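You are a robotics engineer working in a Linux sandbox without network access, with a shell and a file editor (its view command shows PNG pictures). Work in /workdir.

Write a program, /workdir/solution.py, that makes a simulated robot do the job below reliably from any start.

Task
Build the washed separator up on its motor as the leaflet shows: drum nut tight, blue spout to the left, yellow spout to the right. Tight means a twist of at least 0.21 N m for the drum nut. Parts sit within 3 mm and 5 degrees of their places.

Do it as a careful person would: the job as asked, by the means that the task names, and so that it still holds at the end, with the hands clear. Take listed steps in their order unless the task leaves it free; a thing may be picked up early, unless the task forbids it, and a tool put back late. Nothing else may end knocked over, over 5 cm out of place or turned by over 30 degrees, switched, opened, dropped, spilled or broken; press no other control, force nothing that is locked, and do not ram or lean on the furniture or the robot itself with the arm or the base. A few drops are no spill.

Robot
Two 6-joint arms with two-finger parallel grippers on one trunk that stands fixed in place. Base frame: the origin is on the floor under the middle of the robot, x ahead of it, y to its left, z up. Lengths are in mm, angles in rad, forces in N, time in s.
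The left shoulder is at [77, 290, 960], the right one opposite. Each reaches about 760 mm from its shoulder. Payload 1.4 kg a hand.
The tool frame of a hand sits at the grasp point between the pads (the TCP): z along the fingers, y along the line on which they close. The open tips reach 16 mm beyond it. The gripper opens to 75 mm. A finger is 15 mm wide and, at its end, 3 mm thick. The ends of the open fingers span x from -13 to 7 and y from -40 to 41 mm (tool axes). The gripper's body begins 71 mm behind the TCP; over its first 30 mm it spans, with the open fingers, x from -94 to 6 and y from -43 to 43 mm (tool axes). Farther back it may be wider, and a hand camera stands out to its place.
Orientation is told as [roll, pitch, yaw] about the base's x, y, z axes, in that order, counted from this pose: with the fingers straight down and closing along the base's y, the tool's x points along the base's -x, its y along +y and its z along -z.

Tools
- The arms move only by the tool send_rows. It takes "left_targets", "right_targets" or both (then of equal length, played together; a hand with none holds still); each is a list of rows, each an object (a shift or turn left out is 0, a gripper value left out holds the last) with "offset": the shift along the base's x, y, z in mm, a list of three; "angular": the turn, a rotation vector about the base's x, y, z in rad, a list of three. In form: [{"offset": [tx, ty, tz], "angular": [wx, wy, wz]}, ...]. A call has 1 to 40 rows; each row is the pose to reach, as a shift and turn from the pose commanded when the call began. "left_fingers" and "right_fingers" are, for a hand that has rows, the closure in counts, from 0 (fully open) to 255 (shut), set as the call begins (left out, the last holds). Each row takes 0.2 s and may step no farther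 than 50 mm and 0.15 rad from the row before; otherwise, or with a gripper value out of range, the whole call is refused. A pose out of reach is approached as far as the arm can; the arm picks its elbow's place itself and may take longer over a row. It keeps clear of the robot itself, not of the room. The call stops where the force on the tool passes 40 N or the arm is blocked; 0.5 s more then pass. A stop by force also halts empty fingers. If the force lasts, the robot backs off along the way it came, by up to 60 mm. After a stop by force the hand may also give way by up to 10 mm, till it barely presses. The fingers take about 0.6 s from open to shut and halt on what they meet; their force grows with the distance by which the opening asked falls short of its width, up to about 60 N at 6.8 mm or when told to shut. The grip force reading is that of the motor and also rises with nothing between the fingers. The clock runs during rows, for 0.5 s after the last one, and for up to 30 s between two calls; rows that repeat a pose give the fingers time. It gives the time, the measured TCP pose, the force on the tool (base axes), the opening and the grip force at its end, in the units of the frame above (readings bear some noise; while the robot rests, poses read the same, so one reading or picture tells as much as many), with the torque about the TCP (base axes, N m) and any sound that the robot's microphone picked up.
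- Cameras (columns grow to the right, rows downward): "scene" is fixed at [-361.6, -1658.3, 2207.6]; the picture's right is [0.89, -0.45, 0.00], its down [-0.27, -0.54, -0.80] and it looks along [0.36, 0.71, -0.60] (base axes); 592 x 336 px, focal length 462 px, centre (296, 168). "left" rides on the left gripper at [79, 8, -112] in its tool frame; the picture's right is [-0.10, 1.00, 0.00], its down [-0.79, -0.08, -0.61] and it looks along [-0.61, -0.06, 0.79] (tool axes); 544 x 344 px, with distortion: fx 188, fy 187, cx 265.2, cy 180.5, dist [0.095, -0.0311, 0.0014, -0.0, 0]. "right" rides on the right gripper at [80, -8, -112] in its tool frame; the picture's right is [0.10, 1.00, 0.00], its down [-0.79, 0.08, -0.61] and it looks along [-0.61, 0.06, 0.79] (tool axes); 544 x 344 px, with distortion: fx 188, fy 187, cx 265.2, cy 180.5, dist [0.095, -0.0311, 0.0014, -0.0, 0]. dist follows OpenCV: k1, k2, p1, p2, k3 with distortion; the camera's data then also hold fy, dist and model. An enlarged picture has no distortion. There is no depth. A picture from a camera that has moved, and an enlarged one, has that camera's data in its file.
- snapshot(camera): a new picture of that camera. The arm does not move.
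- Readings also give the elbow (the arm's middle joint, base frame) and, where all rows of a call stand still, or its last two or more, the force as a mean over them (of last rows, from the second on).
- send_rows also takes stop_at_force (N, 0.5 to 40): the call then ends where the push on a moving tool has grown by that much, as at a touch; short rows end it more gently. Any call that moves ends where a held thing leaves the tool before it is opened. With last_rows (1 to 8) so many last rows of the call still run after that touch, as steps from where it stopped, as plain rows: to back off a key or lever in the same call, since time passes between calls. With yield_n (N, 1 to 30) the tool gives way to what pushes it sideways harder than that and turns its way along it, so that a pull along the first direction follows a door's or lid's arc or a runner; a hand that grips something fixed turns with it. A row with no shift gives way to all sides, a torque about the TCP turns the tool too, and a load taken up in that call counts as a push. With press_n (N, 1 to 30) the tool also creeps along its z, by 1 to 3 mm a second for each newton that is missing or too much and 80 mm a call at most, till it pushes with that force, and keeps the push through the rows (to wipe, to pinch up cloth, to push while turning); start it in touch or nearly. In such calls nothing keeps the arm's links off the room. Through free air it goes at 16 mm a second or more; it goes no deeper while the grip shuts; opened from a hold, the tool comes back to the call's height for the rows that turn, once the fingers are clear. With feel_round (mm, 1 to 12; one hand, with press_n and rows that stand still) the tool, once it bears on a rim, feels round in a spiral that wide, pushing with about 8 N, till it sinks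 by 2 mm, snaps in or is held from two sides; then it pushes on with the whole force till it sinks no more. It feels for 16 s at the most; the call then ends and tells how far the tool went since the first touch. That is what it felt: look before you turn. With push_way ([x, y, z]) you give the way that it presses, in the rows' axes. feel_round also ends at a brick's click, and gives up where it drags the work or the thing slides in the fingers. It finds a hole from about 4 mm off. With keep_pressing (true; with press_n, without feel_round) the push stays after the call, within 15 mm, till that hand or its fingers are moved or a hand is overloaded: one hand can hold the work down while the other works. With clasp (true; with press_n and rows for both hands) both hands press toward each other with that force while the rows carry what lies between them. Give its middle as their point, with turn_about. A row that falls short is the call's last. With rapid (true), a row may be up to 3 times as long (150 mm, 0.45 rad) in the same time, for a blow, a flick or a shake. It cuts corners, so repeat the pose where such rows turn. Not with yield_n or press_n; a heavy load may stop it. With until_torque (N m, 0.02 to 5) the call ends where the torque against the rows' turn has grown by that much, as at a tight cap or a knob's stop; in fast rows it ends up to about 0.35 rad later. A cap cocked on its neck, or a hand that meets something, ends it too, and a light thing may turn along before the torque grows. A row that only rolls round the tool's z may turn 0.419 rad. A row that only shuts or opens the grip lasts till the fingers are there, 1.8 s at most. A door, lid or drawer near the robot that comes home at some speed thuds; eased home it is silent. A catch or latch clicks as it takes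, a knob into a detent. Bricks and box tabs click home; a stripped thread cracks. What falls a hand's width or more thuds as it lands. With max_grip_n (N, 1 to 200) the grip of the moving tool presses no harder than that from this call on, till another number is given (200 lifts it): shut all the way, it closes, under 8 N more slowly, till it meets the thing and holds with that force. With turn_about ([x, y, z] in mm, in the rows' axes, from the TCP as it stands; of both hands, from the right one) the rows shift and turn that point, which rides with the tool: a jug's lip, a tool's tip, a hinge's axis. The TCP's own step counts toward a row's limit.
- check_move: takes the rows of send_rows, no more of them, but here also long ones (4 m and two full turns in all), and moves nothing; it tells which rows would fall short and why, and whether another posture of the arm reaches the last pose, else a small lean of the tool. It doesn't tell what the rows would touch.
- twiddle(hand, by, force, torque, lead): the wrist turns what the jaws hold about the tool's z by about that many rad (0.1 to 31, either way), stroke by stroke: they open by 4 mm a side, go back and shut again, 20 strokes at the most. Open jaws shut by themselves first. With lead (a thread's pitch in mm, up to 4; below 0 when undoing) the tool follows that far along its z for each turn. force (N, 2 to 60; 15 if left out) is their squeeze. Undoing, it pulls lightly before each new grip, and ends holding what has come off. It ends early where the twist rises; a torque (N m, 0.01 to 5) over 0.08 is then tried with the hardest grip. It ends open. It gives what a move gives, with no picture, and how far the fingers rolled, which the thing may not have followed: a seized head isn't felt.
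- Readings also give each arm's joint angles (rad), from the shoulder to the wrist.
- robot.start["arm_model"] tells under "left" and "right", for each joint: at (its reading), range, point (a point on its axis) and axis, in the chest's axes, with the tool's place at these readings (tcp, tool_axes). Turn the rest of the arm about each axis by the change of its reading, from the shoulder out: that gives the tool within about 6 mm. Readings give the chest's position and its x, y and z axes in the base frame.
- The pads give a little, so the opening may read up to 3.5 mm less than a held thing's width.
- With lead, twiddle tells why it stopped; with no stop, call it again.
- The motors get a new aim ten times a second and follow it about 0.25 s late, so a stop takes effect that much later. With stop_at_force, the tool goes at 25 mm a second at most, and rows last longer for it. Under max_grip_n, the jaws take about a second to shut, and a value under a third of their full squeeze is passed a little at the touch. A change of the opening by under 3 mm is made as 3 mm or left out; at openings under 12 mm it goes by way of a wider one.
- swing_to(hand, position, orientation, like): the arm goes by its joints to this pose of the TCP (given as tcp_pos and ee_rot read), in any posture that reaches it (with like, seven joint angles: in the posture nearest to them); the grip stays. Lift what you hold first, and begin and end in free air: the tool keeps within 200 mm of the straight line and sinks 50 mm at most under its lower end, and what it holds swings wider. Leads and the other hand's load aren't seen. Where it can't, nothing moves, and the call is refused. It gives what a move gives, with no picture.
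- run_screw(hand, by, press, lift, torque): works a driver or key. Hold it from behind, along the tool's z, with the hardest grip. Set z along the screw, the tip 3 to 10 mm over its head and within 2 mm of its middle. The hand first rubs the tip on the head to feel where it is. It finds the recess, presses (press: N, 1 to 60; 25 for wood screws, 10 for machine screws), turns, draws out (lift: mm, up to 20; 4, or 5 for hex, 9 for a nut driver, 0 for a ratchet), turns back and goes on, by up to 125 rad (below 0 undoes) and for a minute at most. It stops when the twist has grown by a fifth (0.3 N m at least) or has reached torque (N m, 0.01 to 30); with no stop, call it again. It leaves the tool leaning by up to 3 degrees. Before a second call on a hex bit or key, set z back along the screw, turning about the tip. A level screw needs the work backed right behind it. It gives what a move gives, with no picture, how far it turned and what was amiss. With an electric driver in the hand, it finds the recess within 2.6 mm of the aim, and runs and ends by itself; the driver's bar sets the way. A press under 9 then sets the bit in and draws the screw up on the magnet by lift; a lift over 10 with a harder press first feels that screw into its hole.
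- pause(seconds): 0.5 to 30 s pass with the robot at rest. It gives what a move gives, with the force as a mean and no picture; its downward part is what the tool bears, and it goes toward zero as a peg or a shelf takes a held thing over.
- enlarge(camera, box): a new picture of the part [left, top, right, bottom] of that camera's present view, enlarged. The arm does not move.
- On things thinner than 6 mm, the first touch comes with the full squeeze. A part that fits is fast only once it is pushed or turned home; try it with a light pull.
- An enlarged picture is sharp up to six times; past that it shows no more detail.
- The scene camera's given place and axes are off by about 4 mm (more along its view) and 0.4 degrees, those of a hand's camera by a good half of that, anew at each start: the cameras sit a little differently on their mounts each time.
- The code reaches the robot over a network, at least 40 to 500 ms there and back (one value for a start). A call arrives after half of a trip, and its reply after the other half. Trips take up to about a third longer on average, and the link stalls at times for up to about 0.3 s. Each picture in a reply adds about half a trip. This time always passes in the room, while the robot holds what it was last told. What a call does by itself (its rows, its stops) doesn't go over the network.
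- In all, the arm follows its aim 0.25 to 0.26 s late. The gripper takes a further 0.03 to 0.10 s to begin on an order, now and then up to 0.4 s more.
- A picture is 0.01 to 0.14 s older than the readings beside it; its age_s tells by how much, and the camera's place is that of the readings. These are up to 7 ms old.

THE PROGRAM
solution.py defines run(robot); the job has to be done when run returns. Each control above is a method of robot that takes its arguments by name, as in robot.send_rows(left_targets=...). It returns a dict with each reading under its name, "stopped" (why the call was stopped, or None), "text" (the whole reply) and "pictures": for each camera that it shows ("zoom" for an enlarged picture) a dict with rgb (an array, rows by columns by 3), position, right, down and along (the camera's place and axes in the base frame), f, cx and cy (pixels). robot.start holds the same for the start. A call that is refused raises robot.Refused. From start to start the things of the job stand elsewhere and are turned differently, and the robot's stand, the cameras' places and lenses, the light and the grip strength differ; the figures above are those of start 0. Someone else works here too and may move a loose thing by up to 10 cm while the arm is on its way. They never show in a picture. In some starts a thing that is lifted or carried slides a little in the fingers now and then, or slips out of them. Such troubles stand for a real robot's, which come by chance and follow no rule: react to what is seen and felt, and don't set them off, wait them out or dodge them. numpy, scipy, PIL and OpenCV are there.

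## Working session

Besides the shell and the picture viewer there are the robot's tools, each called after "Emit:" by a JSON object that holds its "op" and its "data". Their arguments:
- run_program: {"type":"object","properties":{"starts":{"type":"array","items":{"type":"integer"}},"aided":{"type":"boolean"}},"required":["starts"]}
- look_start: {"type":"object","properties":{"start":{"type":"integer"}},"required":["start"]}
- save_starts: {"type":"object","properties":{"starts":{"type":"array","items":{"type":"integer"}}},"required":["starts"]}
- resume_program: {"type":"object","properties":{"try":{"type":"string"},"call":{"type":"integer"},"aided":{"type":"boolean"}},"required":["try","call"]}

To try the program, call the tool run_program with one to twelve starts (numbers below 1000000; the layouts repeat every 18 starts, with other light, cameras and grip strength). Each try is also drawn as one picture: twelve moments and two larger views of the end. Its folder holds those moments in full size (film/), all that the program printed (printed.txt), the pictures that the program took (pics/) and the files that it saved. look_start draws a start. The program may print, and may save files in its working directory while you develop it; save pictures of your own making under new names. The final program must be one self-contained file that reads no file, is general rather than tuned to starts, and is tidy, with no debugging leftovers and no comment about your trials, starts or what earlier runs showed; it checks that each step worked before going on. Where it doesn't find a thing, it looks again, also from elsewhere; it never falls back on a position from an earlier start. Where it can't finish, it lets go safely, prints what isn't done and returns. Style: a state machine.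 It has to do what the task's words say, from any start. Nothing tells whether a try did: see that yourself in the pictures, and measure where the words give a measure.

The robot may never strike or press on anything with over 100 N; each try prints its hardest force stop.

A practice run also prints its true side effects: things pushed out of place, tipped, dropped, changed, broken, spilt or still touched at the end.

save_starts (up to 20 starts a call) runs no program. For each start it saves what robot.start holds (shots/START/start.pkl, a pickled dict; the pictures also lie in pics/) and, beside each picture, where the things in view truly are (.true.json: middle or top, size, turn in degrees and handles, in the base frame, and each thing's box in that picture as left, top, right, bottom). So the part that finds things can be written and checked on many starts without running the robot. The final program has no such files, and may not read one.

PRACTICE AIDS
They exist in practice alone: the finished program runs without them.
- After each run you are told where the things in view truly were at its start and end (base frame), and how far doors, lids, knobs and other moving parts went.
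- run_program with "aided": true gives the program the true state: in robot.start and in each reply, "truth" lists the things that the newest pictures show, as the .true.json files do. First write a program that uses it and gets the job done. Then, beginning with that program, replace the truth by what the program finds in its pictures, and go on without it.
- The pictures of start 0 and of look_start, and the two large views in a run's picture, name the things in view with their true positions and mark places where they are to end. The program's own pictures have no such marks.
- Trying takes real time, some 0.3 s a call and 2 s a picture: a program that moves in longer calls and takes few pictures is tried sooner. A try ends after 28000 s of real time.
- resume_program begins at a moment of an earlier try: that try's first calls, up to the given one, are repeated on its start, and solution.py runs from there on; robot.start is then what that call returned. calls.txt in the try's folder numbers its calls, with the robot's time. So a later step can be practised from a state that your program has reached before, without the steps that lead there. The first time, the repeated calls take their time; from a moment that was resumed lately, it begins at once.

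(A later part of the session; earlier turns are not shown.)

```bash
cd /workdir; cat src/g_job.py
```

```text
# ---------------------------------------------------------------- the job

class Job:
    """The state machine. Each state is a method that returns the name of the next one."""
    MOST_STEPS = 500
    MOST_TROUBLES = 6
    LEEWAY = np.array([5, 4, 6 * DEG, 2.4 * DEG])
    BEARING = 4.5
    TWISTS = (0.2, 0.42, 0.42)

    def __init__(self, robot):
        self.robot = robot
        self.calibration, self.arms = make_arms(robot)
        self.scene = Scene(self.calibration, self.arms)
        self.eyes = Eyes(self.scene)
        self.state, self.steps = 'survey', 0
        self.part = self.scene.motor
        self.plan = self.arm = self.goal = self.strokes = None

    def step(self):
        self.steps += 1
        try:
            self.state = getattr(self, self.state)()
        except (Trouble, self.robot.Refused) as trouble:
            print('Trouble in state %s: %s' % (self.state, trouble))
            log('TROUBLE', trouble)
            self.part.troubles += 1
            self.state = 'recover' if self.part.troubles < self.MOST_TROUBLES else 'give_up'
        if self.state and self.steps > self.MOST_STEPS:
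            self.state = 'give_up'

    # ------------------------------------------------------------ helpers

    def seat_of(self, part):
        motor = self.scene.motor.body
        return Body(part.kind.shape, motor.point(part.seat) + part.off_axis,
                    motor.rot @ about(2, part.kind.tube.heading if part.kind.tube else 0))

    def held(self):
        """Where the part in the hand is now."""
        pos, rot = self.arm.pose()
        return Body(self.part.kind.shape, pos + rot @ self.part.hold[0], rot @ self.part.hold[1])

    def note_hold(self, body):
        pos, rot = self.arm.pose()
        self.part.hold = rot.T @ (body.pos - pos), rot.T @ body.rot

    def holding(self):
        width = self.part.kind.grip.width
        return max(width - 5, 0.8) < self.arm.opening < width + 3

    def check_hold(self):
        if not self.holding():
            raise Trouble('the %s is not in the hand' % self.part.kind.name)

    def hand_for(self, lift, rot):
        """The hand's pose, near this attitude, that holds the part upright so high over its goal."""
        offset, turned = self.part.hold
        rot = swing(rot @ turned[:, 2], UP) @ rot
        if self.part.kind.tube:
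            rot = about(2, bearing(self.goal.rot[:, 0]) - bearing(rot @ turned[:, 0])) @ rot
        return self.goal.pos + lift * UP - rot @ offset, rot

    def over_motor(self, pos):
        return norm((pos - self.scene.motor.body.pos) * FLAT) < 45

    def fit_stack(self, view, others, leeway=3.0):
        bodies = [self.scene.motor.body] + [part.body for part in self.scene.parts if part.placed]
        return match(view, Body(Stack(bodies), bodies[0].pos), (leeway, leeway, leeway, 0.002 * leeway), others)

    def bearer(self):
        """The topmost of the wide rings that are built so far."""
        return ([self.scene.motor] + [part for part in self.scene.parts if part.placed and part.kind.shape.radius > 50])[-1]

    def stack_points(self):
        return frame_points(self.bearer().body, 6)[:24]

    # ------------------------------------------------------------ finding and taking a part

    def survey(self):
        self.eyes.survey()
        return 'choose'

    def choose(self):
        self.eyes.learn()
        waiting = [part for part in self.scene.parts if not part.placed]
        if not waiting:
            return 'finish'
        self.part, self.arm = waiting[0], None
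        if self.part.body is None:
            return 'search'
        self.plan = Plan(self.scene, self.part, self.seat_of(self.part))
        self.arm, self.goal = self.plan.arm, self.plan.goal
        return 'approach'

    def search(self):
        self.eyes.search(self.part)
        if self.part.body is None:
            raise Trouble('the %s is not to be seen' % self.part.kind.name)
        return 'choose'

    def approach(self):
        """Comes down over the part in stages, and makes sure at each that it is still there."""
        arm, part, kind, rot = self.arm, self.part, self.part.kind, self.plan.take_rot
        for stage, above in enumerate(Plan.STAND_OFF):
            pos = kind.grip.hand_place(part.body.pos, rot, self.plan.side) + (kind.depth() + above) * UP
            if stage:
                arm.move(pos, rot, 90)
            else:
                self.eyes.travel(arm, pos, rot, kind.grip.opening)
            view, fit = self.eyes.examine(arm, part.body, (2.5, 2.5, 1.5, 0.015) if stage else (5, 5, 2.5, 0.02), part)
            if fit.support < 0.55:
                part.forget(part.body.pos)
                raise Trouble('the %s is not where it was' % kind.name)
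            if not stage and part.landmark is not None and norm(fit.pos - part.body.pos) < 8:
                self.calibration.add(arm.name, view, fit, part.landmark, part.height)
            part.body.pos = fit.pos
            turned = kind.tube.turn_in(view, part.body, self.scene.bodies(part), 0.5) if kind.tube else None
            part.body.rot = part.body.rot @ about(2, turned or 0)
        return 'grasp'

    def grasp(self):
        arm, part, kind, rot = self.arm, self.part, self.part.kind, self.plan.take_rot
        pos = kind.grip.hand_place(part.body.pos, rot, self.plan.side)
        if arm.move(pos, rot, 40):
            raise Trouble('the hand met something on its way to the %s' % kind.name)
        arm.settle(pos, (1.5, 1.5, 1.2))
        self.note_hold(part.body)
        offset, turned = part.hold
        offset[1] = -self.plan.side * kind.grip.offset * np.cos(kind.grip.flare) - kind.grip.height * turned[1, 2]
        arm.grip(0, kind.grip.force)
        self.check_hold()
        arm.bear(kind.weight, part.body.pos)
        part.forget(part.body.pos)
        arm.move(pos + self.plan.lift * UP, rot, 50)
        self.check_hold()
        return 'carry'

    # ------------------------------------------------------------ putting it in its place

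    def carry(self):
        kind = self.part.kind
        lift = kind.clear + Plan.HOVER - self.part.seat if self.plan.final else 35
        self.eyes.travel(self.arm, *self.hand_for(lift, self.plan.put_rot), part=self.part)
        self.check_hold()
        return 'align'

    def align(self):
        """Measures, in one picture, how the part sits in the hand and where its seat is."""
        arm, part, kind = self.arm, self.part, self.part.kind
        points = [frame_points(self.held(), 10)] + [self.stack_points()] * self.plan.final
        if kind.tube:
            points.append(carried(kind.tube.spheres, self.held().pos, self.held().rot)[:, :3])
        view = arm.look(np.vstack(points))
        pos, rot = arm.pose()
        guess, pads = self.held(), pos + rot @ kind.grip.pad
        fit = match_held(view, guess, pads)
        log('   held', kind.name, round(fit.support, 2), rot.T @ (fit.pos - guess.pos), np.degrees(fit.rot[:2, 2]))
        if fit.support < 0.5:
            raise Trouble('the %s is not to be seen in the hand' % kind.name)
        if kind.tube:
            swung = bearing(fit.point(kind.grip.height) - pads) - bearing(guess.point(kind.grip.height) - pads)
            turned = kind.tube.turn_in(view, fit, [], 0.5)
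            log('   tube', turned and turned / DEG, wrap(swung) / DEG)
            fit.rot = fit.rot @ about(2, swung if turned is None else turned)
        self.note_hold(fit)
        arm.bear(kind.weight, fit.pos)
        if self.plan.final:
            stack = self.fit_stack(view, [fit])
            if stack.support < 0.5:
                raise Trouble('the separator does not look as it should')
            self.goal.pos = stack.point(kind.mouth) + (part.seat - kind.mouth) * UP + self.bearer().off_axis
        return 'insert' if self.plan.final else 'set_down'

    def insert(self):
        arm, part, kind = self.arm, self.part, self.part.kind
        rot = self.hand_for(0, self.plan.put_rot)[1]
        mouth = kind.mouth - part.seat
        for lift, tolerance in ((kind.clear - part.seat, (2.5, 2.5, 3)), (mouth + 6, (1, 1, 2.5))):
            pos, rot = self.hand_for(lift, rot)
            arm.move(pos, rot, 60)
            arm.settle(pos, tolerance)
            self.check_hold()
        log('   at mouth', arm.pose()[0] - pos)
        for lift in ([mouth - 8] if mouth > kind.drop + 10 else []) + [kind.drop - 2]:
            pos, rot = self.hand_for(lift, rot)
            arm.move(pos, rot, 30)
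            log('   inserted', lift, arm.pose()[0] - pos)
            for radius in (3, 5.5, 8, 10):
                if (arm.pose()[0] - pos)[2] > 4.5:
                    arm.circle(pos, rot, radius)
                    log('   felt', lift, arm.pose()[0] - pos)
            self.check_hold()
            if (arm.pose()[0] - pos)[2] > 4.5:
                raise Trouble('the %s does not go home' % kind.name)
        return 'centre' if kind.play and norm(self.bearer().off_axis) > 0.7 else 'release'

    def centre(self):
        """Shifts the part within its play toward the motor's axis, so that the rings' play does not add up."""
        kind = self.part.kind
        pos, rot = self.hand_for(kind.drop - 2, self.plan.put_rot)
        pos -= (1.6 if kind.shape.radius > 50 else 0.6) * self.bearer().off_axis
        self.arm.move(pos + 4 * UP, rot, 15)
        self.arm.move(pos, rot, 15)
        log('   centred', self.bearer().off_axis, self.arm.pose()[0] - pos)
        return 'release'

    def set_down(self):
        pos, rot = self.hand_for(8, self.plan.put_rot)
        self.arm.move(pos, rot, 60)
        self.arm.move(pos - 12 * UP, rot, 20)
        return 'release'

    def release(self):
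        arm, part, kind = self.arm, self.part, self.part.kind
        arm.grip(kind.grip.opening)
        part.hold, part.body = None, self.goal
        arm.bear(0, part.body.pos)
        pos, rot = arm.pose()
        arm.move(pos + self.plan.retreat() * UP, rot, 60)
        return 'check'

    def check(self):
        """Sees whether the part sits where it should; if not, it is taken again from where it is."""
        arm, part, kind = self.arm, self.part, self.part.kind
        seat = part.seat + (kind is NUT) * NUT.drop
        if self.plan.final:
            part.body.pos = self.goal.pos + (seat - part.seat) * UP
        points = [frame_points(part.body, 10)] + [self.stack_points()] * self.plan.final
        if kind.tube:
            points.append(carried(kind.tube.spheres, part.body.pos, part.body.rot)[:, :3])
        view = arm.look(np.vstack(points))
        fit = match(view, part.body, (2, 2, 2.5, 0.03), self.scene.bodies(part))
        if fit.support < 0.45:
            part.forget(part.body.pos)
            raise Trouble('the %s is not in its place' % kind.name)
        miss = fit.pos - self.fit_stack(view, [fit]).point(seat) - self.bearer().off_axis if self.plan.final else None
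        part.body = Body(kind.shape, fit.pos, part.body.rot)
        turned = self.eyes.sight_tube(part, view) if kind.tube else 0.0
        part.body.rot = part.body.rot @ about(2, turned)
        if not self.plan.final:
            part.height, part.landmark = 0, self.calibration.new_landmark(fit.pos)
            return 'choose'
        log('   sits', kind.name, miss, round(lean(fit.rot) / DEG, 1), round(turned / DEG, 1), round(fit.support, 2), round(fit.count))
        faults = np.abs([norm(miss * FLAT), miss[2], lean(fit.rot), turned]) / self.LEEWAY
        if faults.max() > 1 + 0.2 * part.troubles:
            raise Trouble('the %s does not sit right' % kind.name)
        if kind is NUT:
            return 'hold_drum'
        part.off_axis = self.bearer().off_axis + unit(miss * FLAT) * min(norm(miss * FLAT), kind.play)
        part.body, part.placed = self.seat_of(part), True
        return 'choose'

    # ------------------------------------------------------------ tightening the nut

    def hold_drum(self):
        """One hand takes the drum by its cover, the other comes over the nut."""
        cover = next(part for part in self.scene.parts if part.kind is COVER)
        strokes = Strokes(self.scene, cover, self.part)
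        log('   strokes', strokes.holder.name, np.array([strokes.hold_yaw, strokes.hold_pitch, strokes.pitch, strokes.start, strokes.end]) / DEG)
        holder, self.arm = strokes.holder, strokes.turner
        self.eyes.travel(holder, *strokes.holder_pose(2), Arm.WIDEST)
        self.strokes = strokes
        for stage in (1, 0):
            view = holder.look(np.vstack([frame_points(cover.body, 25), frame_points(self.part.body, 10)]))
            stack = self.fit_stack(view, [self.part.body], 4)
            if stack.support < 0.5:
                raise Trouble('the drum does not look as it should')
            cover.body.pos = stack.point(cover.seat)
            pos, rot = strokes.holder_pose(stage)
            holder.move(pos, rot, 30)
            holder.settle(pos, (1.5, 1.5, 2))
        holder.grip(0, DRUM_GRIP.force)
        if abs(holder.opening - DRUM_GRIP.width + 1) > 3:
            raise Trouble('the drum is not in the hand')
        holder.press(self.BEARING)
        self.eyes.go(self.arm, self.arm.joints(*strokes.turner_pose(strokes.start, 28)), TURNING_GRIP.opening)
        self.sight_nut()
        self.arm.move(*strokes.turner_pose(strokes.start), 40)
        self.turned, self.twists, self.misses = 0.0, list(self.TWISTS), 0
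        return 'turn_nut'

    def sight_nut(self):
        """Finds the nut's seat anew with the turning hand's camera, and tells how high over it the nut is."""
        nut, strokes = self.part, self.strokes
        view = self.arm.look(np.vstack([frame_points(nut.body, 10), self.stack_points()]))
        fit, stack = match(view, nut.body, (2.5, 2.5, 4, 0.03)), self.fit_stack(view, [nut.body], 2)
        log('   nut', fit.pos - stack.point(nut.seat), [(t['name'], t['yaw'], t['foot_top_z'][0], t['tilt']) for t in self.robot.truth or [] if t['name'] in ('drum base', 'drum cover', 'drum nut')])
        if fit.support < 0.5:
            raise Trouble('the drum nut is not to be seen on the drum')
        if stack.support > 0.45:
            strokes.seat = stack.point(nut.seat)
        nut.body.pos, strokes.seat[:2] = fit.pos, fit.pos[:2]
        return fit.pos[2] - strokes.seat[2]

    def turn_nut(self):
        """One stroke. The twists are asked for in turn, and each counts when the stroke ends on it."""
        arm, strokes = self.arm, self.strokes
        running = len(self.twists) == len(self.TWISTS)
        arm.settle(strokes.turner_pose(strokes.start)[0], (3, 3, 1.5))
        arm.grip(0, TURNING_GRIP.force)
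        on_nut, stopped = -3.5 < arm.opening - TURNING_GRIP.width < -0.4, None
        if on_nut:
            yaws = np.linspace(strokes.start, strokes.end, 50)
            stopped = arm.trace(*strokes.turner_pose(yaws, -0.5), 200, pace=1.12 if running else 0.6,
                                until_torque=self.twists[0])
            on_nut = -3.5 < arm.opening - TURNING_GRIP.width < -0.4
        too_low = arm.opening > TURNING_GRIP.width - 1
        arm.grip(TURNING_GRIP.opening)
        strokes.holder.press(self.BEARING)
        reached = strokes.start - wrap(strokes.start - bearing(arm.pose()[1][:, 1]) + np.pi / 2)
        self.turned += strokes.start - reached
        self.part.body.pos[2] = max(self.part.body.pos[2] - (strokes.start - reached) / (2 * np.pi) * THREAD_LEAD,
                                    strokes.seat[2])
        arm.trace(*strokes.turner_pose(np.linspace(reached, strokes.start, 50)), 200, pace=1.12)
        if not on_nut:
            self.misses += 1
            strokes.seat[2] += 1.5 if too_low else -1.5
        elif stopped and 'torque' in stopped:
            if running and self.sight_nut() > 3.5:
                self.misses += 1
            else:
                self.twists.pop(0)
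        elif not running:
            self.twists = [0.8 * twist for twist in self.twists]
        if not self.twists:
            return 'leave_drum'
        if self.misses > 5 or self.turned > 2 * np.pi * 15 / THREAD_LEAD or self.twists[-1] < 0.24:
            raise Trouble('the drum nut does not get tight')
        return 'turn_nut'

    def leave_drum(self):
        self.let_drum_go()
        self.part.body, self.part.placed = self.seat_of(self.part), True
        return 'choose'

    def let_drum_go(self):
        strokes, self.strokes = self.strokes, None
        holder, turner = strokes.holder, strokes.turner
        pos, rot = turner.pose()
        if norm(pos - strokes.seat) < 40:
            turner.grip(TURNING_GRIP.opening)
            turner.move(pos + 28 * UP, rot, 50)
        self.eyes.rest(turner)
        holder.press(0)
        holder.grip(Arm.WIDEST)
        for stage in (1, 2):
            holder.move(*strokes.holder_pose(stage), 40)

    # ------------------------------------------------------------ setbacks and the end

    def recover(self):
        """Gets the hands free after a setback, and picks the job up where it stands."""
        arm, part = self.arm, self.part
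        if part.kind is MOTOR:
            return 'survey'
        if self.strokes:
            self.let_drum_go()
            return 'hold_drum'
        if arm is None:
            return 'choose'
        if part.hold is not None:
            pos = self.held().pos
            if self.holding():
                clear = self.calibration.table + (part.kind.clear + Plan.HOVER if self.over_motor(pos) else 60)
                self.eyes.rise(arm, clear - pos[2], part)
                return 'carry'
            part.hold = None
            arm.bear(0, pos)
            if self.over_motor(pos) and self.plan.final:
                return 'release'
            part.forget(pos)
        elif arm.opening < part.kind.grip.opening - 3:
            arm.grip(part.kind.grip.opening)
        self.eyes.rise(arm, part.kind.depth() + 20)
        return 'choose'

    def put_away(self):
        """Stands the part that is in the hand on a free spot of the table."""
        arm, part = self.arm, self.part
        pos, rot = arm.pose()
        self.eyes.rise(arm, self.calibration.table + part.kind.clear + Plan.HOVER - self.held().pos[2], part)
        for spot in self.scene.free_spots(part):
            heading = about(2, bearing(spot - arm.foot) - bearing(pos - arm.foot))
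            self.goal = Body(part.kind.shape, spot, heading @ about(2, bearing(self.held().rot[:, 0])))
            places = [self.hand_for(lift, heading @ rot) for lift in (35, 8)]
            if all(joint_room(arm.joints(*place)) > 0.03
                   and self.scene.clearances(arm, arm.joints(*place)[None], arm.opening, part)[0] > 3 for place in places):
                self.eyes.travel(arm, *places[0], part=part)
                break
        pos, rot = arm.pose()
        arm.move(pos - (self.held().pos[2] - self.calibration.table + 4) * UP, rot, 25, stop_at_force=8)

    def give_up(self):
        """Lets go safely and tells what is left."""
        steps = []
        if self.strokes:
            steps = [self.let_drum_go]
        elif self.part.hold is not None:
            steps = [self.put_away, lambda: self.arm.grip(self.part.kind.grip.opening),
                     lambda: self.eyes.rise(self.arm, self.part.kind.depth() + 20)]
        for step in steps + [self.withdraw]:
            try:
                step()
            except (Trouble, self.robot.Refused) as trouble:
                print('Trouble while letting go: %s' % trouble)
        left = [part.kind.name for part in self.scene.parts if not part.placed]
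        print('Not done: %s.' % (', '.join(left) or 'the last check'))
        return None

    def withdraw(self):
        for arm in self.arms.values():
            self.eyes.rest(arm)

    def finish(self):
        self.withdraw()
        print('The separator is built.')
        return None
```

```bash
cd /workdir; cat dev.py; cat solution.py; cat ed.py; cat lib.py | head -80; cat se.py; cat fl2.py; cat rs.py; cat lg.sh; ls runs | tail -20
```

```text
# development harness: logs calls, fits and states of a try
exec(open('/workdir/lib.py').read())
import traceback,shutil
T0=time.time(); LIMIT=3000
class Overtime(Exception): pass
LOG=None; VIEWS=[]; R=None
def log(*a):
    print(f'[{R.n} {R.t:.0f}s]',*a,file=LOG,flush=True)
class Spy:
    def __init__(s,robot,n=0): s.r=robot; s.n=n; s.t=0; s.start=robot.start; s.Refused=robot.Refused; s.truth=robot.start.get('truth'); s.seen={}
    def __getattr__(s,name):
        f=getattr(s.r,name)
        def call(**k):
            if time.time()-T0>LIMIT: raise Overtime()
            r=f(**k); s.n+=1; s.t=r.get('time',s.t)
            if r.get('truth'): s.truth=r['truth']
            if name not in('snapshot','enlarge'):
                h='left' if 'left_targets' in k or k.get('hand')=='left' else 'right'
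                g='left' if h=='right' else 'right'
                o={a:b for a,b in k.items() if 'targets' not in a}
                extra=[l for l in r['text'].split('\n') if not l.startswith(('time','left','right','chest'))]
                log('   ',name,h[0],len(k.get(h+'_targets',[])),o or '','->',r[h+'_tcp_pos'],'F',r[h+'_contact_force'],'M',r[h+'_moment'],'open',r[h+'_opening'],r[h+'_gripper_force'],('| O',r[g+'_tcp_pos'],r[g+'_contact_force'],r[g+'_moment']) if r[g+'_gripper_force']>5 else '',('STOP '+r['stopped']) if r['stopped'] else '',' '.join(extra)[:300] if not s.truth else ' '.join(e for e in extra if 'truth' not in e[:8])[:300])
            return r
        return call
def flush():
    if VIEWS:
        n,v,fits=VIEWS.pop()
        im=draw(v,[f for f,_,_,_ in fits][-4:],others=(),label=f'{n} '+' '.join(f'{sname(f.shape)} {f.support:.2f}' for f,_,_,_ in fits[-3:]))
        cv2.imwrite(f'v/{n:04d}.jpg',im,[1,88]); dump((v,fits),f'v/{n:04d}.pkl')
def setup(robot,n=0):
    global LOG,R
    LOG=open('log.txt','w'); R=Spy(robot,n); os.makedirs('v',exist_ok=True); os.makedirs('s',exist_ok=True)
    look,mt=Arm.look,sol.match
    def look2(self,points=None):
        flush(); v=look(self,points); VIEWS.append((R.n,v,[])); return v
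    def match2(view,guess,leeway,others=()):
        f=mt(view,guess,leeway,others)
        if VIEWS and VIEWS[-1][1] is view: VIEWS[-1][2].append((f,Body(guess.shape,guess.pos,guess.rot),leeway,[Body(o.shape,o.pos,o.rot) for o in others]))
        log('  fit',sname(f.shape) if isinstance(f.shape,Shape) else 'STACK',f'sup {f.support:.2f} col {f.colour:.2f} n {f.count:.0f} at',f.pos.round(1),'d',(f.pos-guess.pos).round(1),'tilt',np.degrees(f.rot[:2,2]).round(1),'sd',np.sqrt(np.diag(f.covariance))[:3].round(2))
        return f
    Arm.look=look2; sol.match=match2; sol.log=log
    return R
NAMES={'blue spout':'skim milk spout','yellow spout':'cream spout'}
def true_foot(T,kind,near):
    c=[t for t in T if t['name']==NAMES.get(kind.name,kind.name)]
    if not c: return None,None
    t=min(c,key=lambda t:norm(np.array(t['centre'][:2])-near[:2])); p=np.array(t['centre'][:2]+[t['foot_top_z'][0]])
    if kind.tube: p=p-39.2*np.array([np.cos(t['yaw']*DEG),np.sin(t['yaw']*DEG),0])
    return p,t
def truth_line(job):
    p=job.part
    if p is None or not R.truth or p.kind is MOTOR: return ''
    near=job.held().pos if p.hold else (p.body.pos if p.body is not None else job.scene.motor.body.pos)
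    c=[t for t in R.truth if t['name']==NAMES.get(p.kind.name,p.kind.name)]
    if not c: return ''
    t=min(c,key=lambda t:norm(np.array(t['centre'])-near-UP*(p.kind.shape.top/2+2)))
    return f"believed {near.round(1)} true {t['centre']} z{t['foot_top_z']} tilt {t['tilt']} yaw {t['yaw']}"
def start_job(robot):
    if robot.start.get('time',1)>0:
        import json; st=os.getcwd().split('_start')[-1].split('_')[0]; f=json.load(open('/workdir/resume.json'))[st]
        r=setup(robot,int(os.path.basename(f)[:4])); job=undump(f,r); log('resumed',f)
        for p,q in zip(job.scene.parts,Scene(None,None).parts):
            p.seat=q.seat
            for k,v in q.__dict__.items(): p.__dict__.setdefault(k,v)
    else:
        r=setup(robot); job=Job(r)
    return r,job
def drive(r,job,until=lambda j:False):
    try:
        while job.state and not until(job):
            log('==',job.state,job.part.kind.name if job.part else '',truth_line(job))
            was=job.state; job.step()
            if was=='choose' and job.state=='approach':
                pl=job.plan; f=lambda r:(round(bearing(r[:,1])/DEG-90),round(lean(r)/DEG))
                log('plan',job.part.kind.name,pl.arm.name,pl.side,f(pl.take_rot),f(pl.put_rot),round(pl.cost,1),'' if pl.final else f'VIA {pl.goal.pos}')
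            mv=job.eyes.motor_views; job.eyes.motor_views=[]
            dump(job,f's/{r.n:04d}_{job.state}_{job.part.kind.name.split()[-1] if job.part else 0}.pkl',r); job.eyes.motor_views=mv
    except Exception: traceback.print_exc(file=sys.stdout)
    flush(); print('ended in',job.state,job.part.kind.name if job.part else '',r.n,'calls')
exec(open('/workdir/dev.py').read())
def run(robot):
    r,job=start_job(robot); drive(r,job)
def sub(p,*pairs):
    p='/workdir/src/'+p; s=open(p).read()
    for a,b in zip(pairs[::2],pairs[1::2]):
        assert s.count(a)==1,(p,a,s.count(a))
        s=s.replace(a,b)
    open(p,'w').write(s)
def between(p,a,b,new):
    p='/workdir/src/'+p; s=open(p).read(); i=s.index(a); j=s.index(b,i) if b else len(s)
    open(p,'w').write(s[:i]+new+s[j:])
import os; os.environ['OMP_NUM_THREADS']='1'; os.environ['OPENBLAS_NUM_THREADS']='1'
import glob,pickle,sys,time,types
sol=types.ModuleType('sol'); sys.modules['sol']=sol
for _f in sorted(glob.glob(globals().get('SRC','/workdir/src')+'/[a-y]*.py')): exec(compile(open(_f).read(),_f,'exec'),sol.__dict__)
globals().update({k:v for k,v in sol.__dict__.items() if not k.startswith('__')})
cv2.setNumThreads(1)
np.set_printoptions(precision=2,suppress=True,linewidth=200)
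def draw(view,bodies,sc=1,others=(),label=''):
    im=(255*(view.rgb[:,:,::-1]/255.)**0.75).astype(np.uint8)
    e=cv2.morphologyEx(view.hidden,cv2.MORPH_GRADIENT,np.ones((2,2),np.uint8))>0; im[e]=(255,120,0)
    if sc!=1: im=cv2.resize(im,None,fx=sc,fy=sc,interpolation=cv2.INTER_CUBIC)
    for k,b in enumerate(bodies):
        rows=visible_edges(view,b,[o for o in list(bodies)+list(others) if o is not b],7)
        for u,v in (view.project(b.pos+rows[:,:3]@b.rot.T)+.5)*sc-.5:
            if abs(u)<3000 and abs(v)<3000: cv2.circle(im,(int(u*16),int(v*16)),12,[(0,255,0),(255,0,255),(0,255,255)][k%3],-1,cv2.LINE_AA,4)
    cv2.putText(im,label,(3,im.shape[0]-6),0,.45,(0,255,255),1)
    return im
def tile(ims,cols,out='/workdir/v/a.png',sc=1):
    H=max(i.shape[0] for i in ims);W=max(i.shape[1] for i in ims);M=np.zeros(((len(ims)+cols-1)//cols*H,cols*W,3),np.uint8)
    for k,i in enumerate(ims): M[k//cols*H:k//cols*H+i.shape[0],k%cols*W:k%cols*W+i.shape[1]]=i
    cv2.imwrite(out,M if sc==1 else cv2.resize(M,None,fx=sc,fy=sc,interpolation=cv2.INTER_AREA))
NAMED={k:v for k,v in sol.__dict__.items() if isinstance(v,(Kind,Shape))}
NAMED.update({k+'.shape':v.shape for k,v in list(NAMED.items()) if isinstance(v,Kind)}); NAMED['PEDESTAL']=Scene.PEDESTAL
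IDS={id(v):k for k,v in NAMED.items()}
def _vstate(self): return {k:v for k,v in self.__dict__.items() if k not in('image','maps')}
def _vset(self,d): self.__dict__.update(d); self.maps={}; self.image=cv2.GaussianBlur(self.rgb.astype(np.float32),(0,0),0.7)
View.__getstate__=_vstate; View.__setstate__=_vset
import gzip
def dump(obj,path,robot=None):
    class P(pickle.Pickler):
        def persistent_id(s,o): return 'robot' if o is robot and o is not None else IDS.get(id(o))
    with gzip.open(path,'wb',compresslevel=1) as f: P(f).dump(obj)
def undump(path,robot=None):
    class U(pickle.Unpickler):
        def persistent_load(s,k): return robot if k=='robot' else NAMED[k]
    return U(gzip.open(path,'rb')).load()
def sname(shape): return IDS.get(id(shape),'?').split('.')[0]
Stack.hides=lambda s,p,e: np.zeros(len(p),bool)
exec(open('lib.py').read())
LAG=Arm.FRICTION_LAG
def J(q):
    p,r,pts,ax=chain(q); return np.array([np.cross(a,p-o) for a,o in zip(ax,pts)]).T, np.array(ax).T
def trial(mode,pos,rot,rng):
    q0=joints_for(pos,rot); lag=LAG*rng.uniform(.6,1.5,6); bias=rng.normal(size=6)*np.array([0,.003,.003,.006,.004,0])
    d=np.sign(q0-joints_for(pos+[0,0,15],rot))*(abs(q0-joints_for(pos+[0,0,15],rot))>2e-3); d=np.where(d==0,rng.choice([-1,1],6),d)
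    c=q0+d*LAG; q=c+bias-d*lag; tol=np.array([1,1,2.5])
    for n,g in enumerate((.9,.7,.7,.7,.7,.7,0)):
        p,r,_,_=chain(q); miss=pos-p
        if norm(miss/tol)<1 or not g: break
        m=miss*min(g,8/norm(miss))
        if mode=='A': nudge=joints_for(p+m,r)-q
        else:
            Jp,Jr=J(q); W=float(mode[1:]); A=np.vstack([Jp,W*Jr,25*np.eye(6)]); nudge=np.linalg.lstsq(A,np.r_[m,np.zeros(9)],rcond=None)[0]
            if mode[0]=='C':
                flip=(np.sign(nudge)!=d)&(abs(nudge)*norm(Jp.T)>0.6); d=np.where(flip,-d,d); nudge=nudge+flip*d*1.1*LAG
        c=c+nudge; q=np.clip(q,c+bias-lag,c+bias+lag)
    return n,norm(miss/tol),norm(turn_vector(chain(q)[1]@rot.T))/DEG
for name,pos,rot in (('left24',np.array([485,-200,-60.]),attitude(-.38,.42)),('right44',np.array([485,400,-60.]),attitude(.65,.77)),('right48hi',np.array([478,398,30.]),attitude(.65,.84)),('near',np.array([300,100,-180.]),attitude(.3,.3))):
    print(name,joints_for(pos,rot).round(2))
    for mode in ('A','B30','B80','B200','C30','C80','C200'):
        rng=np.random.default_rng(0); r=np.array([trial(mode,pos,rot,rng) for _ in range(300)])
        print('  ',mode,'n',r[:,0].mean().round(2),'>4',(r[:,0]>4).mean().round(2),'fail',(r[:,1]>1).mean().round(2),'worst',r[:,1].max().round(1),'rot',np.percentile(r[:,2],[50,95]).round(1))
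exec(open('gm.py').read())
from scipy.optimize import minimize
def views(kind):
    out=[]
    for d in sorted(glob.glob('runs/030_start[012]')+glob.glob('runs/02[89]_start4')):
        for s in sorted(glob.glob(f'{d}/s/*_{kind.name.split()[-1]}.pkl')):
            n,state=os.path.basename(s).split('_')[:2]
            if state not in('grasp','insert'): continue
            job=undump(s)
            for k in ((int(n),int(n)-2) if state=='grasp' else (int(n),)):
                p=f'{d}/v/{k:04d}.pkl'
                if os.path.exists(p):
                    v,fits=undump(p)
                    if fits and fits[0][0].support>.55 and (state!="grasp" or fits[0][0].pos[2]<760): out.append((v,fits[0][0],job.calibration.table+kind.rest if state=='grasp' else None,[o for o in fits[0][3] if o.shape is STAND]))
    return out
def fl(p):
    R,H,b,r,K=p; c=1.5
    return Shape([(0,0),(R-b,0),(R-.2,b),(R-.2,H-b),(R-b,H-.2),(r-.2,H-.2),(r-.2,K-c),(r-c,K-.2),(0,K-.2)],'orange',[(R-b,H-b,0,1,b),(R-b,b,0,1,b),(r,H,0,.5),(r-c,K-c,0,1,c)],[(R,b,R,H-b,1),(r,H,r,K-c,1)],[(19,H),(12,H)])
def pl(p):
    R,L,H,r,t,T=p; b=1.2
    return Shape([(0,0),(t-2,0),(t-.2,2),(t-.2,T),(r-.2,T+4),(r-.2,L+.2),(R-b,L+.2),(R-.2,L+b),(R-.2,H-b),(R-b,H-.2),(0,H-.2)],'green',[(R-b,H-b,0,1,b),(R-b,L+b,0,1,b),(t-2,2,0,.5,2)],[(r,T+6,r,L,1),(R,L+b,R,H-b,1),(t,3,t,T,1)],[(6,H),(11,83),(4.5,50)])
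def cost(mk,p,V,show=False):
    sh=mk(p); c=0; ims=[]
    for v,f,z,o in V:
        g=Body(sh,f.pos if z is None else np.r_[f.pos[:2],z]); f2=Fit(v,g,(2,2,2 if z is None else .5,.01),o,3)
        rows=visible_edges(v,f2,o,4); P,uv,nr=pixels_and_normals(v,f2,rows); off,cl=v.nearest_edges(uv,nr,0*rows[:,6],2); w=rows[:,7]*(v.at(v.hidden,uv)==0)
        e=np.where(cl>.25,np.minimum(abs(off)*v.pixel_size(f.pos),.4),.4); c+=(e*w).sum()/w.sum()+(0 if z is None else .02*(f2.measured.pos[2]-z)**2)
        if show:
            m=f2.measured; print('  ',round(f2.support,2),'dz',None if z is None else round(m.pos[2]-z,2),'tilt',np.degrees(m.rot[:,2]@unit((m.pos-v.eye)*FLAT)).round(1),'moved',(m.pos-f.pos).round(1))
            cc=v.project(f.point(sh.top/2)); h=(sh.top/2+20)/v.pixel_size(f.pos); sc=170/h
            im=draw(v,[f2],sc=sc); cc=(cc*sc).astype(int); ims.append(cv2.copyMakeBorder(im,300,300,300,300,0)[cc[1]+130:cc[1]+470,cc[0]+130:cc[0]+470])
    return ims if show else c/len(V)
ims=[]
for kind,mk,p in ((PLUG,pl,[11,76,90,4.5,5.8,20]),):
    V=views(kind); p=np.array(p,float); best=cost(mk,p,V)
    for step in (.5,.25,.12):
        for rep in range(2):
            for i in range(len(p)):
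                for s in (1,-1):
                    q=p.copy(); q[i]+=s*step; c=cost(mk,q,V)
                    if c<best: best,p=c,q; break
    print(kind.name,p,best); ims+=cost(mk,p,V,True)[-4:]
tile(ims,4)
# python3 rs.py 011_start4 0123 [state]: choose the pickle for a resume
import sys,json,glob,os
d=json.load(open('/workdir/resume.json')) if os.path.exists('/workdir/resume.json') else {}
f=sorted(glob.glob(f'/workdir/runs/{sys.argv[1]}/s/{int(sys.argv[2]):04d}_{sys.argv[3] if len(sys.argv)>3 else ""}*'),key=os.path.getmtime)[0]
d[sys.argv[1].split('_start')[-1].split('_')[0]]=f; json.dump(d,open('/workdir/resume.json','w')); print(f)
#!/bin/bash
# lg.sh run from to
awk -v a=${2:-0} -v b=${3:-99999} '{n=substr($1,2)+0} n>=a&&n<=b' runs/$1/log.txt | sed 's/send_rows //; s/    */ /g; s/, /,/g; s/_fingers//; s/  */ /g' | cut -c1-${W:-190}
018_start4
019_start4
020_start4
021_start4
022_start4
023_start4
024_start4
025_start4
026_start4
027_start4
028_start4
029_start4
030_start0
030_start1
030_start2
030_start3
030_start5
030_start8
031_start5
032_start5
```

```bash
cd /workdir; cp -r src src_032; grep -h -o -E "(out of reach|would meet)[^.]*\.|[^.]*(out of reach|would meet)[^.]*\." runs/03*/log.txt | sed 's/.*open [0-9. ]*//' | sed -E 's/[0-9]+/N/g' | sort | uniq -c | sort -rn | head; grep -h "would meet" runs/03*/log.txt | head -2 | cut -c1-700; cat al.py; cat st.py; cat nut.sh; cat p2.py
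```

```text
import re,sys,glob,numpy as np
for d in sorted(glob.glob('/workdir/runs/'+sys.argv[1]+'*')):
    L=open(d+'/log.txt').read().split('\n'); prev=None; print('##',d)
    for i,l in enumerate(L):
        m=re.match(r'\[(\d+) \S+ == (\w+) (.*?) believed \[(.*?)\] true \[(.*?)\] z\[(.*?)\] tilt (\S+) yaw (\S+)',l.replace(', ',','))
        if not m: continue
        n,st,name=m.group(1,2,3); b=np.array(m.group(4).split(),float); t=np.array(m.group(5).split(','),float); z=np.array(m.group(6).split(','),float)
        if 'spout' in name: t[:2]-=39.2*np.array([np.cos(np.radians(float(m.group(8)))),np.sin(np.radians(float(m.group(8))))])
        e=(np.r_[t[:2],z[0]]-b).round(0)
        if st=='grasp': first=True; g=e
        if st=='align': a=e; tl=m.group(7)
        if st in('insert','set_down') and first:
            first=False
            h=[x for x in L[max(i-6,0):i] if ' held ' in x]
            print(n,name[-8:].ljust(8),'grasp',g,'before',a,'after',e,'tilt',tl,re.sub(r'\s+',' ',h[-1].split(name)[1]) if h else '')
import re,sys,glob,numpy as np
res=[]
for d in sorted(sum([glob.glob('/workdir/runs/'+a+'*') for a in sys.argv[1:]],[])):
    L=open(d+'/log.txt').read().split('\n')
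    for i,l in enumerate(L):
        if 'at mouth' in l:
            e=np.array(l.split('[')[2].strip(']').split(),float); n=0
            while re.search(r'send_rows [lr] 2  ->',L[i-1-n]): n+=1
            res.append((n,*e,L[i-1].split('send_rows ')[1][0]=='r'))
r=np.array(res)
for h in (0,1):
    k=r[:,4]==h; print('lr'[h],k.sum(),'nudges',np.bincount(r[k,0].astype(int)),'xy',np.percentile(np.hypot(r[k,1],r[k,2]),[50,90,100]).round(1),'z',np.percentile(abs(r[k,3]),[50,90,100]).round(1))
#!/bin/bash
W=${W:-330} ./lg.sh $1 ${2:-0} ${3:-99999} | grep -E ' nut \[|until|strokes|held|STOP' | sed "s/'drum //g; s/{'until_torque': \([0-9.]*\)}/T\1/; s/open \([0-9.]*\) [0-9.]*/o\1/; s/[()']//g; s/-> //; s/the commanded pose is now the measured one//g"
exec(open('/workdir/lib.py').read())
for d in sys.argv[1:]:
    e=undump(f'runs/{d}/s/survey.pkl'); sc=e.scene; m=sc.motor.body
    for a in sc.arms.values(): a.posture=Posture(a.joints(*e.post_pose(a,e.REST))); a.commanded=a.posture.q
    for p,q in zip(sc.parts,Scene(None,None).parts): p.seat=q.seat
    for p in sc.parts[:11]: p.body=Body(p.kind.shape,m.point(p.seat))
    t=time.time(); s=Strokes(sc,sc.parts[9],sc.parts[10]); b=lambda a:bearing(m.pos-a.foot)/DEG
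    print(d,m.pos,'holder',s.holder.name,'bearing %.0f yaw %.0f pitch %.0f'%(b(s.holder),s.hold_yaw/DEG,s.hold_pitch/DEG),'turner bearing %.0f pitch %.0f from %.0f to %.0f merit %.2f'%(b(s.turner),s.pitch/DEG,s.start/DEG,s.end/DEG,s.merit),'%.1fs'%(time.time()-t), s.holder.joints(*s.holder_pose(0)))
```

```bash
cd /workdir; grep -l "would meet" -r runs/03* | head; grep -h -r "would meet" runs/03*/calls.txt runs/03*/printed.txt 2>/dev/null | head -3 | cut -c1-900; grep -h "send_rows" runs/03*/log.txt | sed -E 's/.*open [0-9.]+ [0-9.]+//; s/\| O.*\] //' | sed -E 's/-?[0-9.]+/N/g' | cut -c1-260 | sort | uniq -c | sort -rn | head -20
```

```text
runs/031_start5/printed.txt
(212, 73, 780) -60 12 [-0.98  0.3   2.35  0.28 -0.01 -0.06] left hand would fall short: row 5, 6, 7 (row 5: the arm would meet the robot's body; short by 16.0 mm and 0.0 rad; no clear posture reaches the last pose from here; it does with the tool turned by [-0.262, 0.436, -0.105] rad about the base axes) ['stopped', 'left hand would fall short', 'pictures']
(212, 73, 780) -60 30 [-0.97  0.13  2.68 -0.19 -0.04 -0.07] left hand would fall short: row 4, 5, 6, 7 (row 4: the arm would meet the robot's body; short by 6.0 mm and 0.0 rad; no clear posture reaches the last pose from here; it does with the tool turned by [-0.227, 0.384, -0.262] rad about the base axes) ['stopped', 'left hand would fall short', 'pictures']
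(212, 73, 780) -90 12 [-1.    0.3   2.35  0.32 -0.11 -0.56] left hand would fall short: row 5, 6, 7 (row 5: the arm would meet the robot's body; short by 21.0 mm and 0.0 rad; no clear posture reaches the last pose from here; it does with the tool turned by [0.0, 0.262, -0.052] rad about the base axes) ['stopped', 'left hand would fall short', 'pictures']
   1955    
    526  ('| O', [N, N, N], [N, N, N], [N, N, N])  
     12  ('| O', [N, N, N], [N, N, N], [N, N, N]) STOP stopped in row N (left hand): the torque grew by the amount asked; the commanded pose is now the measured one stopped in row N (left hand): the torque grew by the amount asked; the commanded pose is now the measur
```

```bash
cd /workdir; cut -c1-600 runs/032_start5/printed.txt | head -30; grep -r -h -i "reach" runs/0[12]*/printed.txt | head -3 | cut -c1-400
```

```text
Trouble in state hold_drum: a pose is out of reach
    raise Trouble('a pose is out of reach')
sol.Trouble: a pose is out of reach
```

```bash
cd /workdir; ls runs/032_start5 runs/031_start5; cat runs/032_start5/printed.txt | head; tail -5 runs/032_start5/calls.txt | cut -c1-400; grep -n -i -E "short|body|reach|near" runs/030_start*/calls.txt | head -8 | cut -c1-400
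```

```text
runs/031_start5:
calls.txt
film
film.png
pics
printed.txt
solution.py

runs/032_start5:
calls.txt
film
film.png
pics
printed.txt
solution.py
256 57.7 s check_move
257 57.9 s check_move
258 58.1 s check_move
259 58.3 s check_move
260 58.6 s check_move
```

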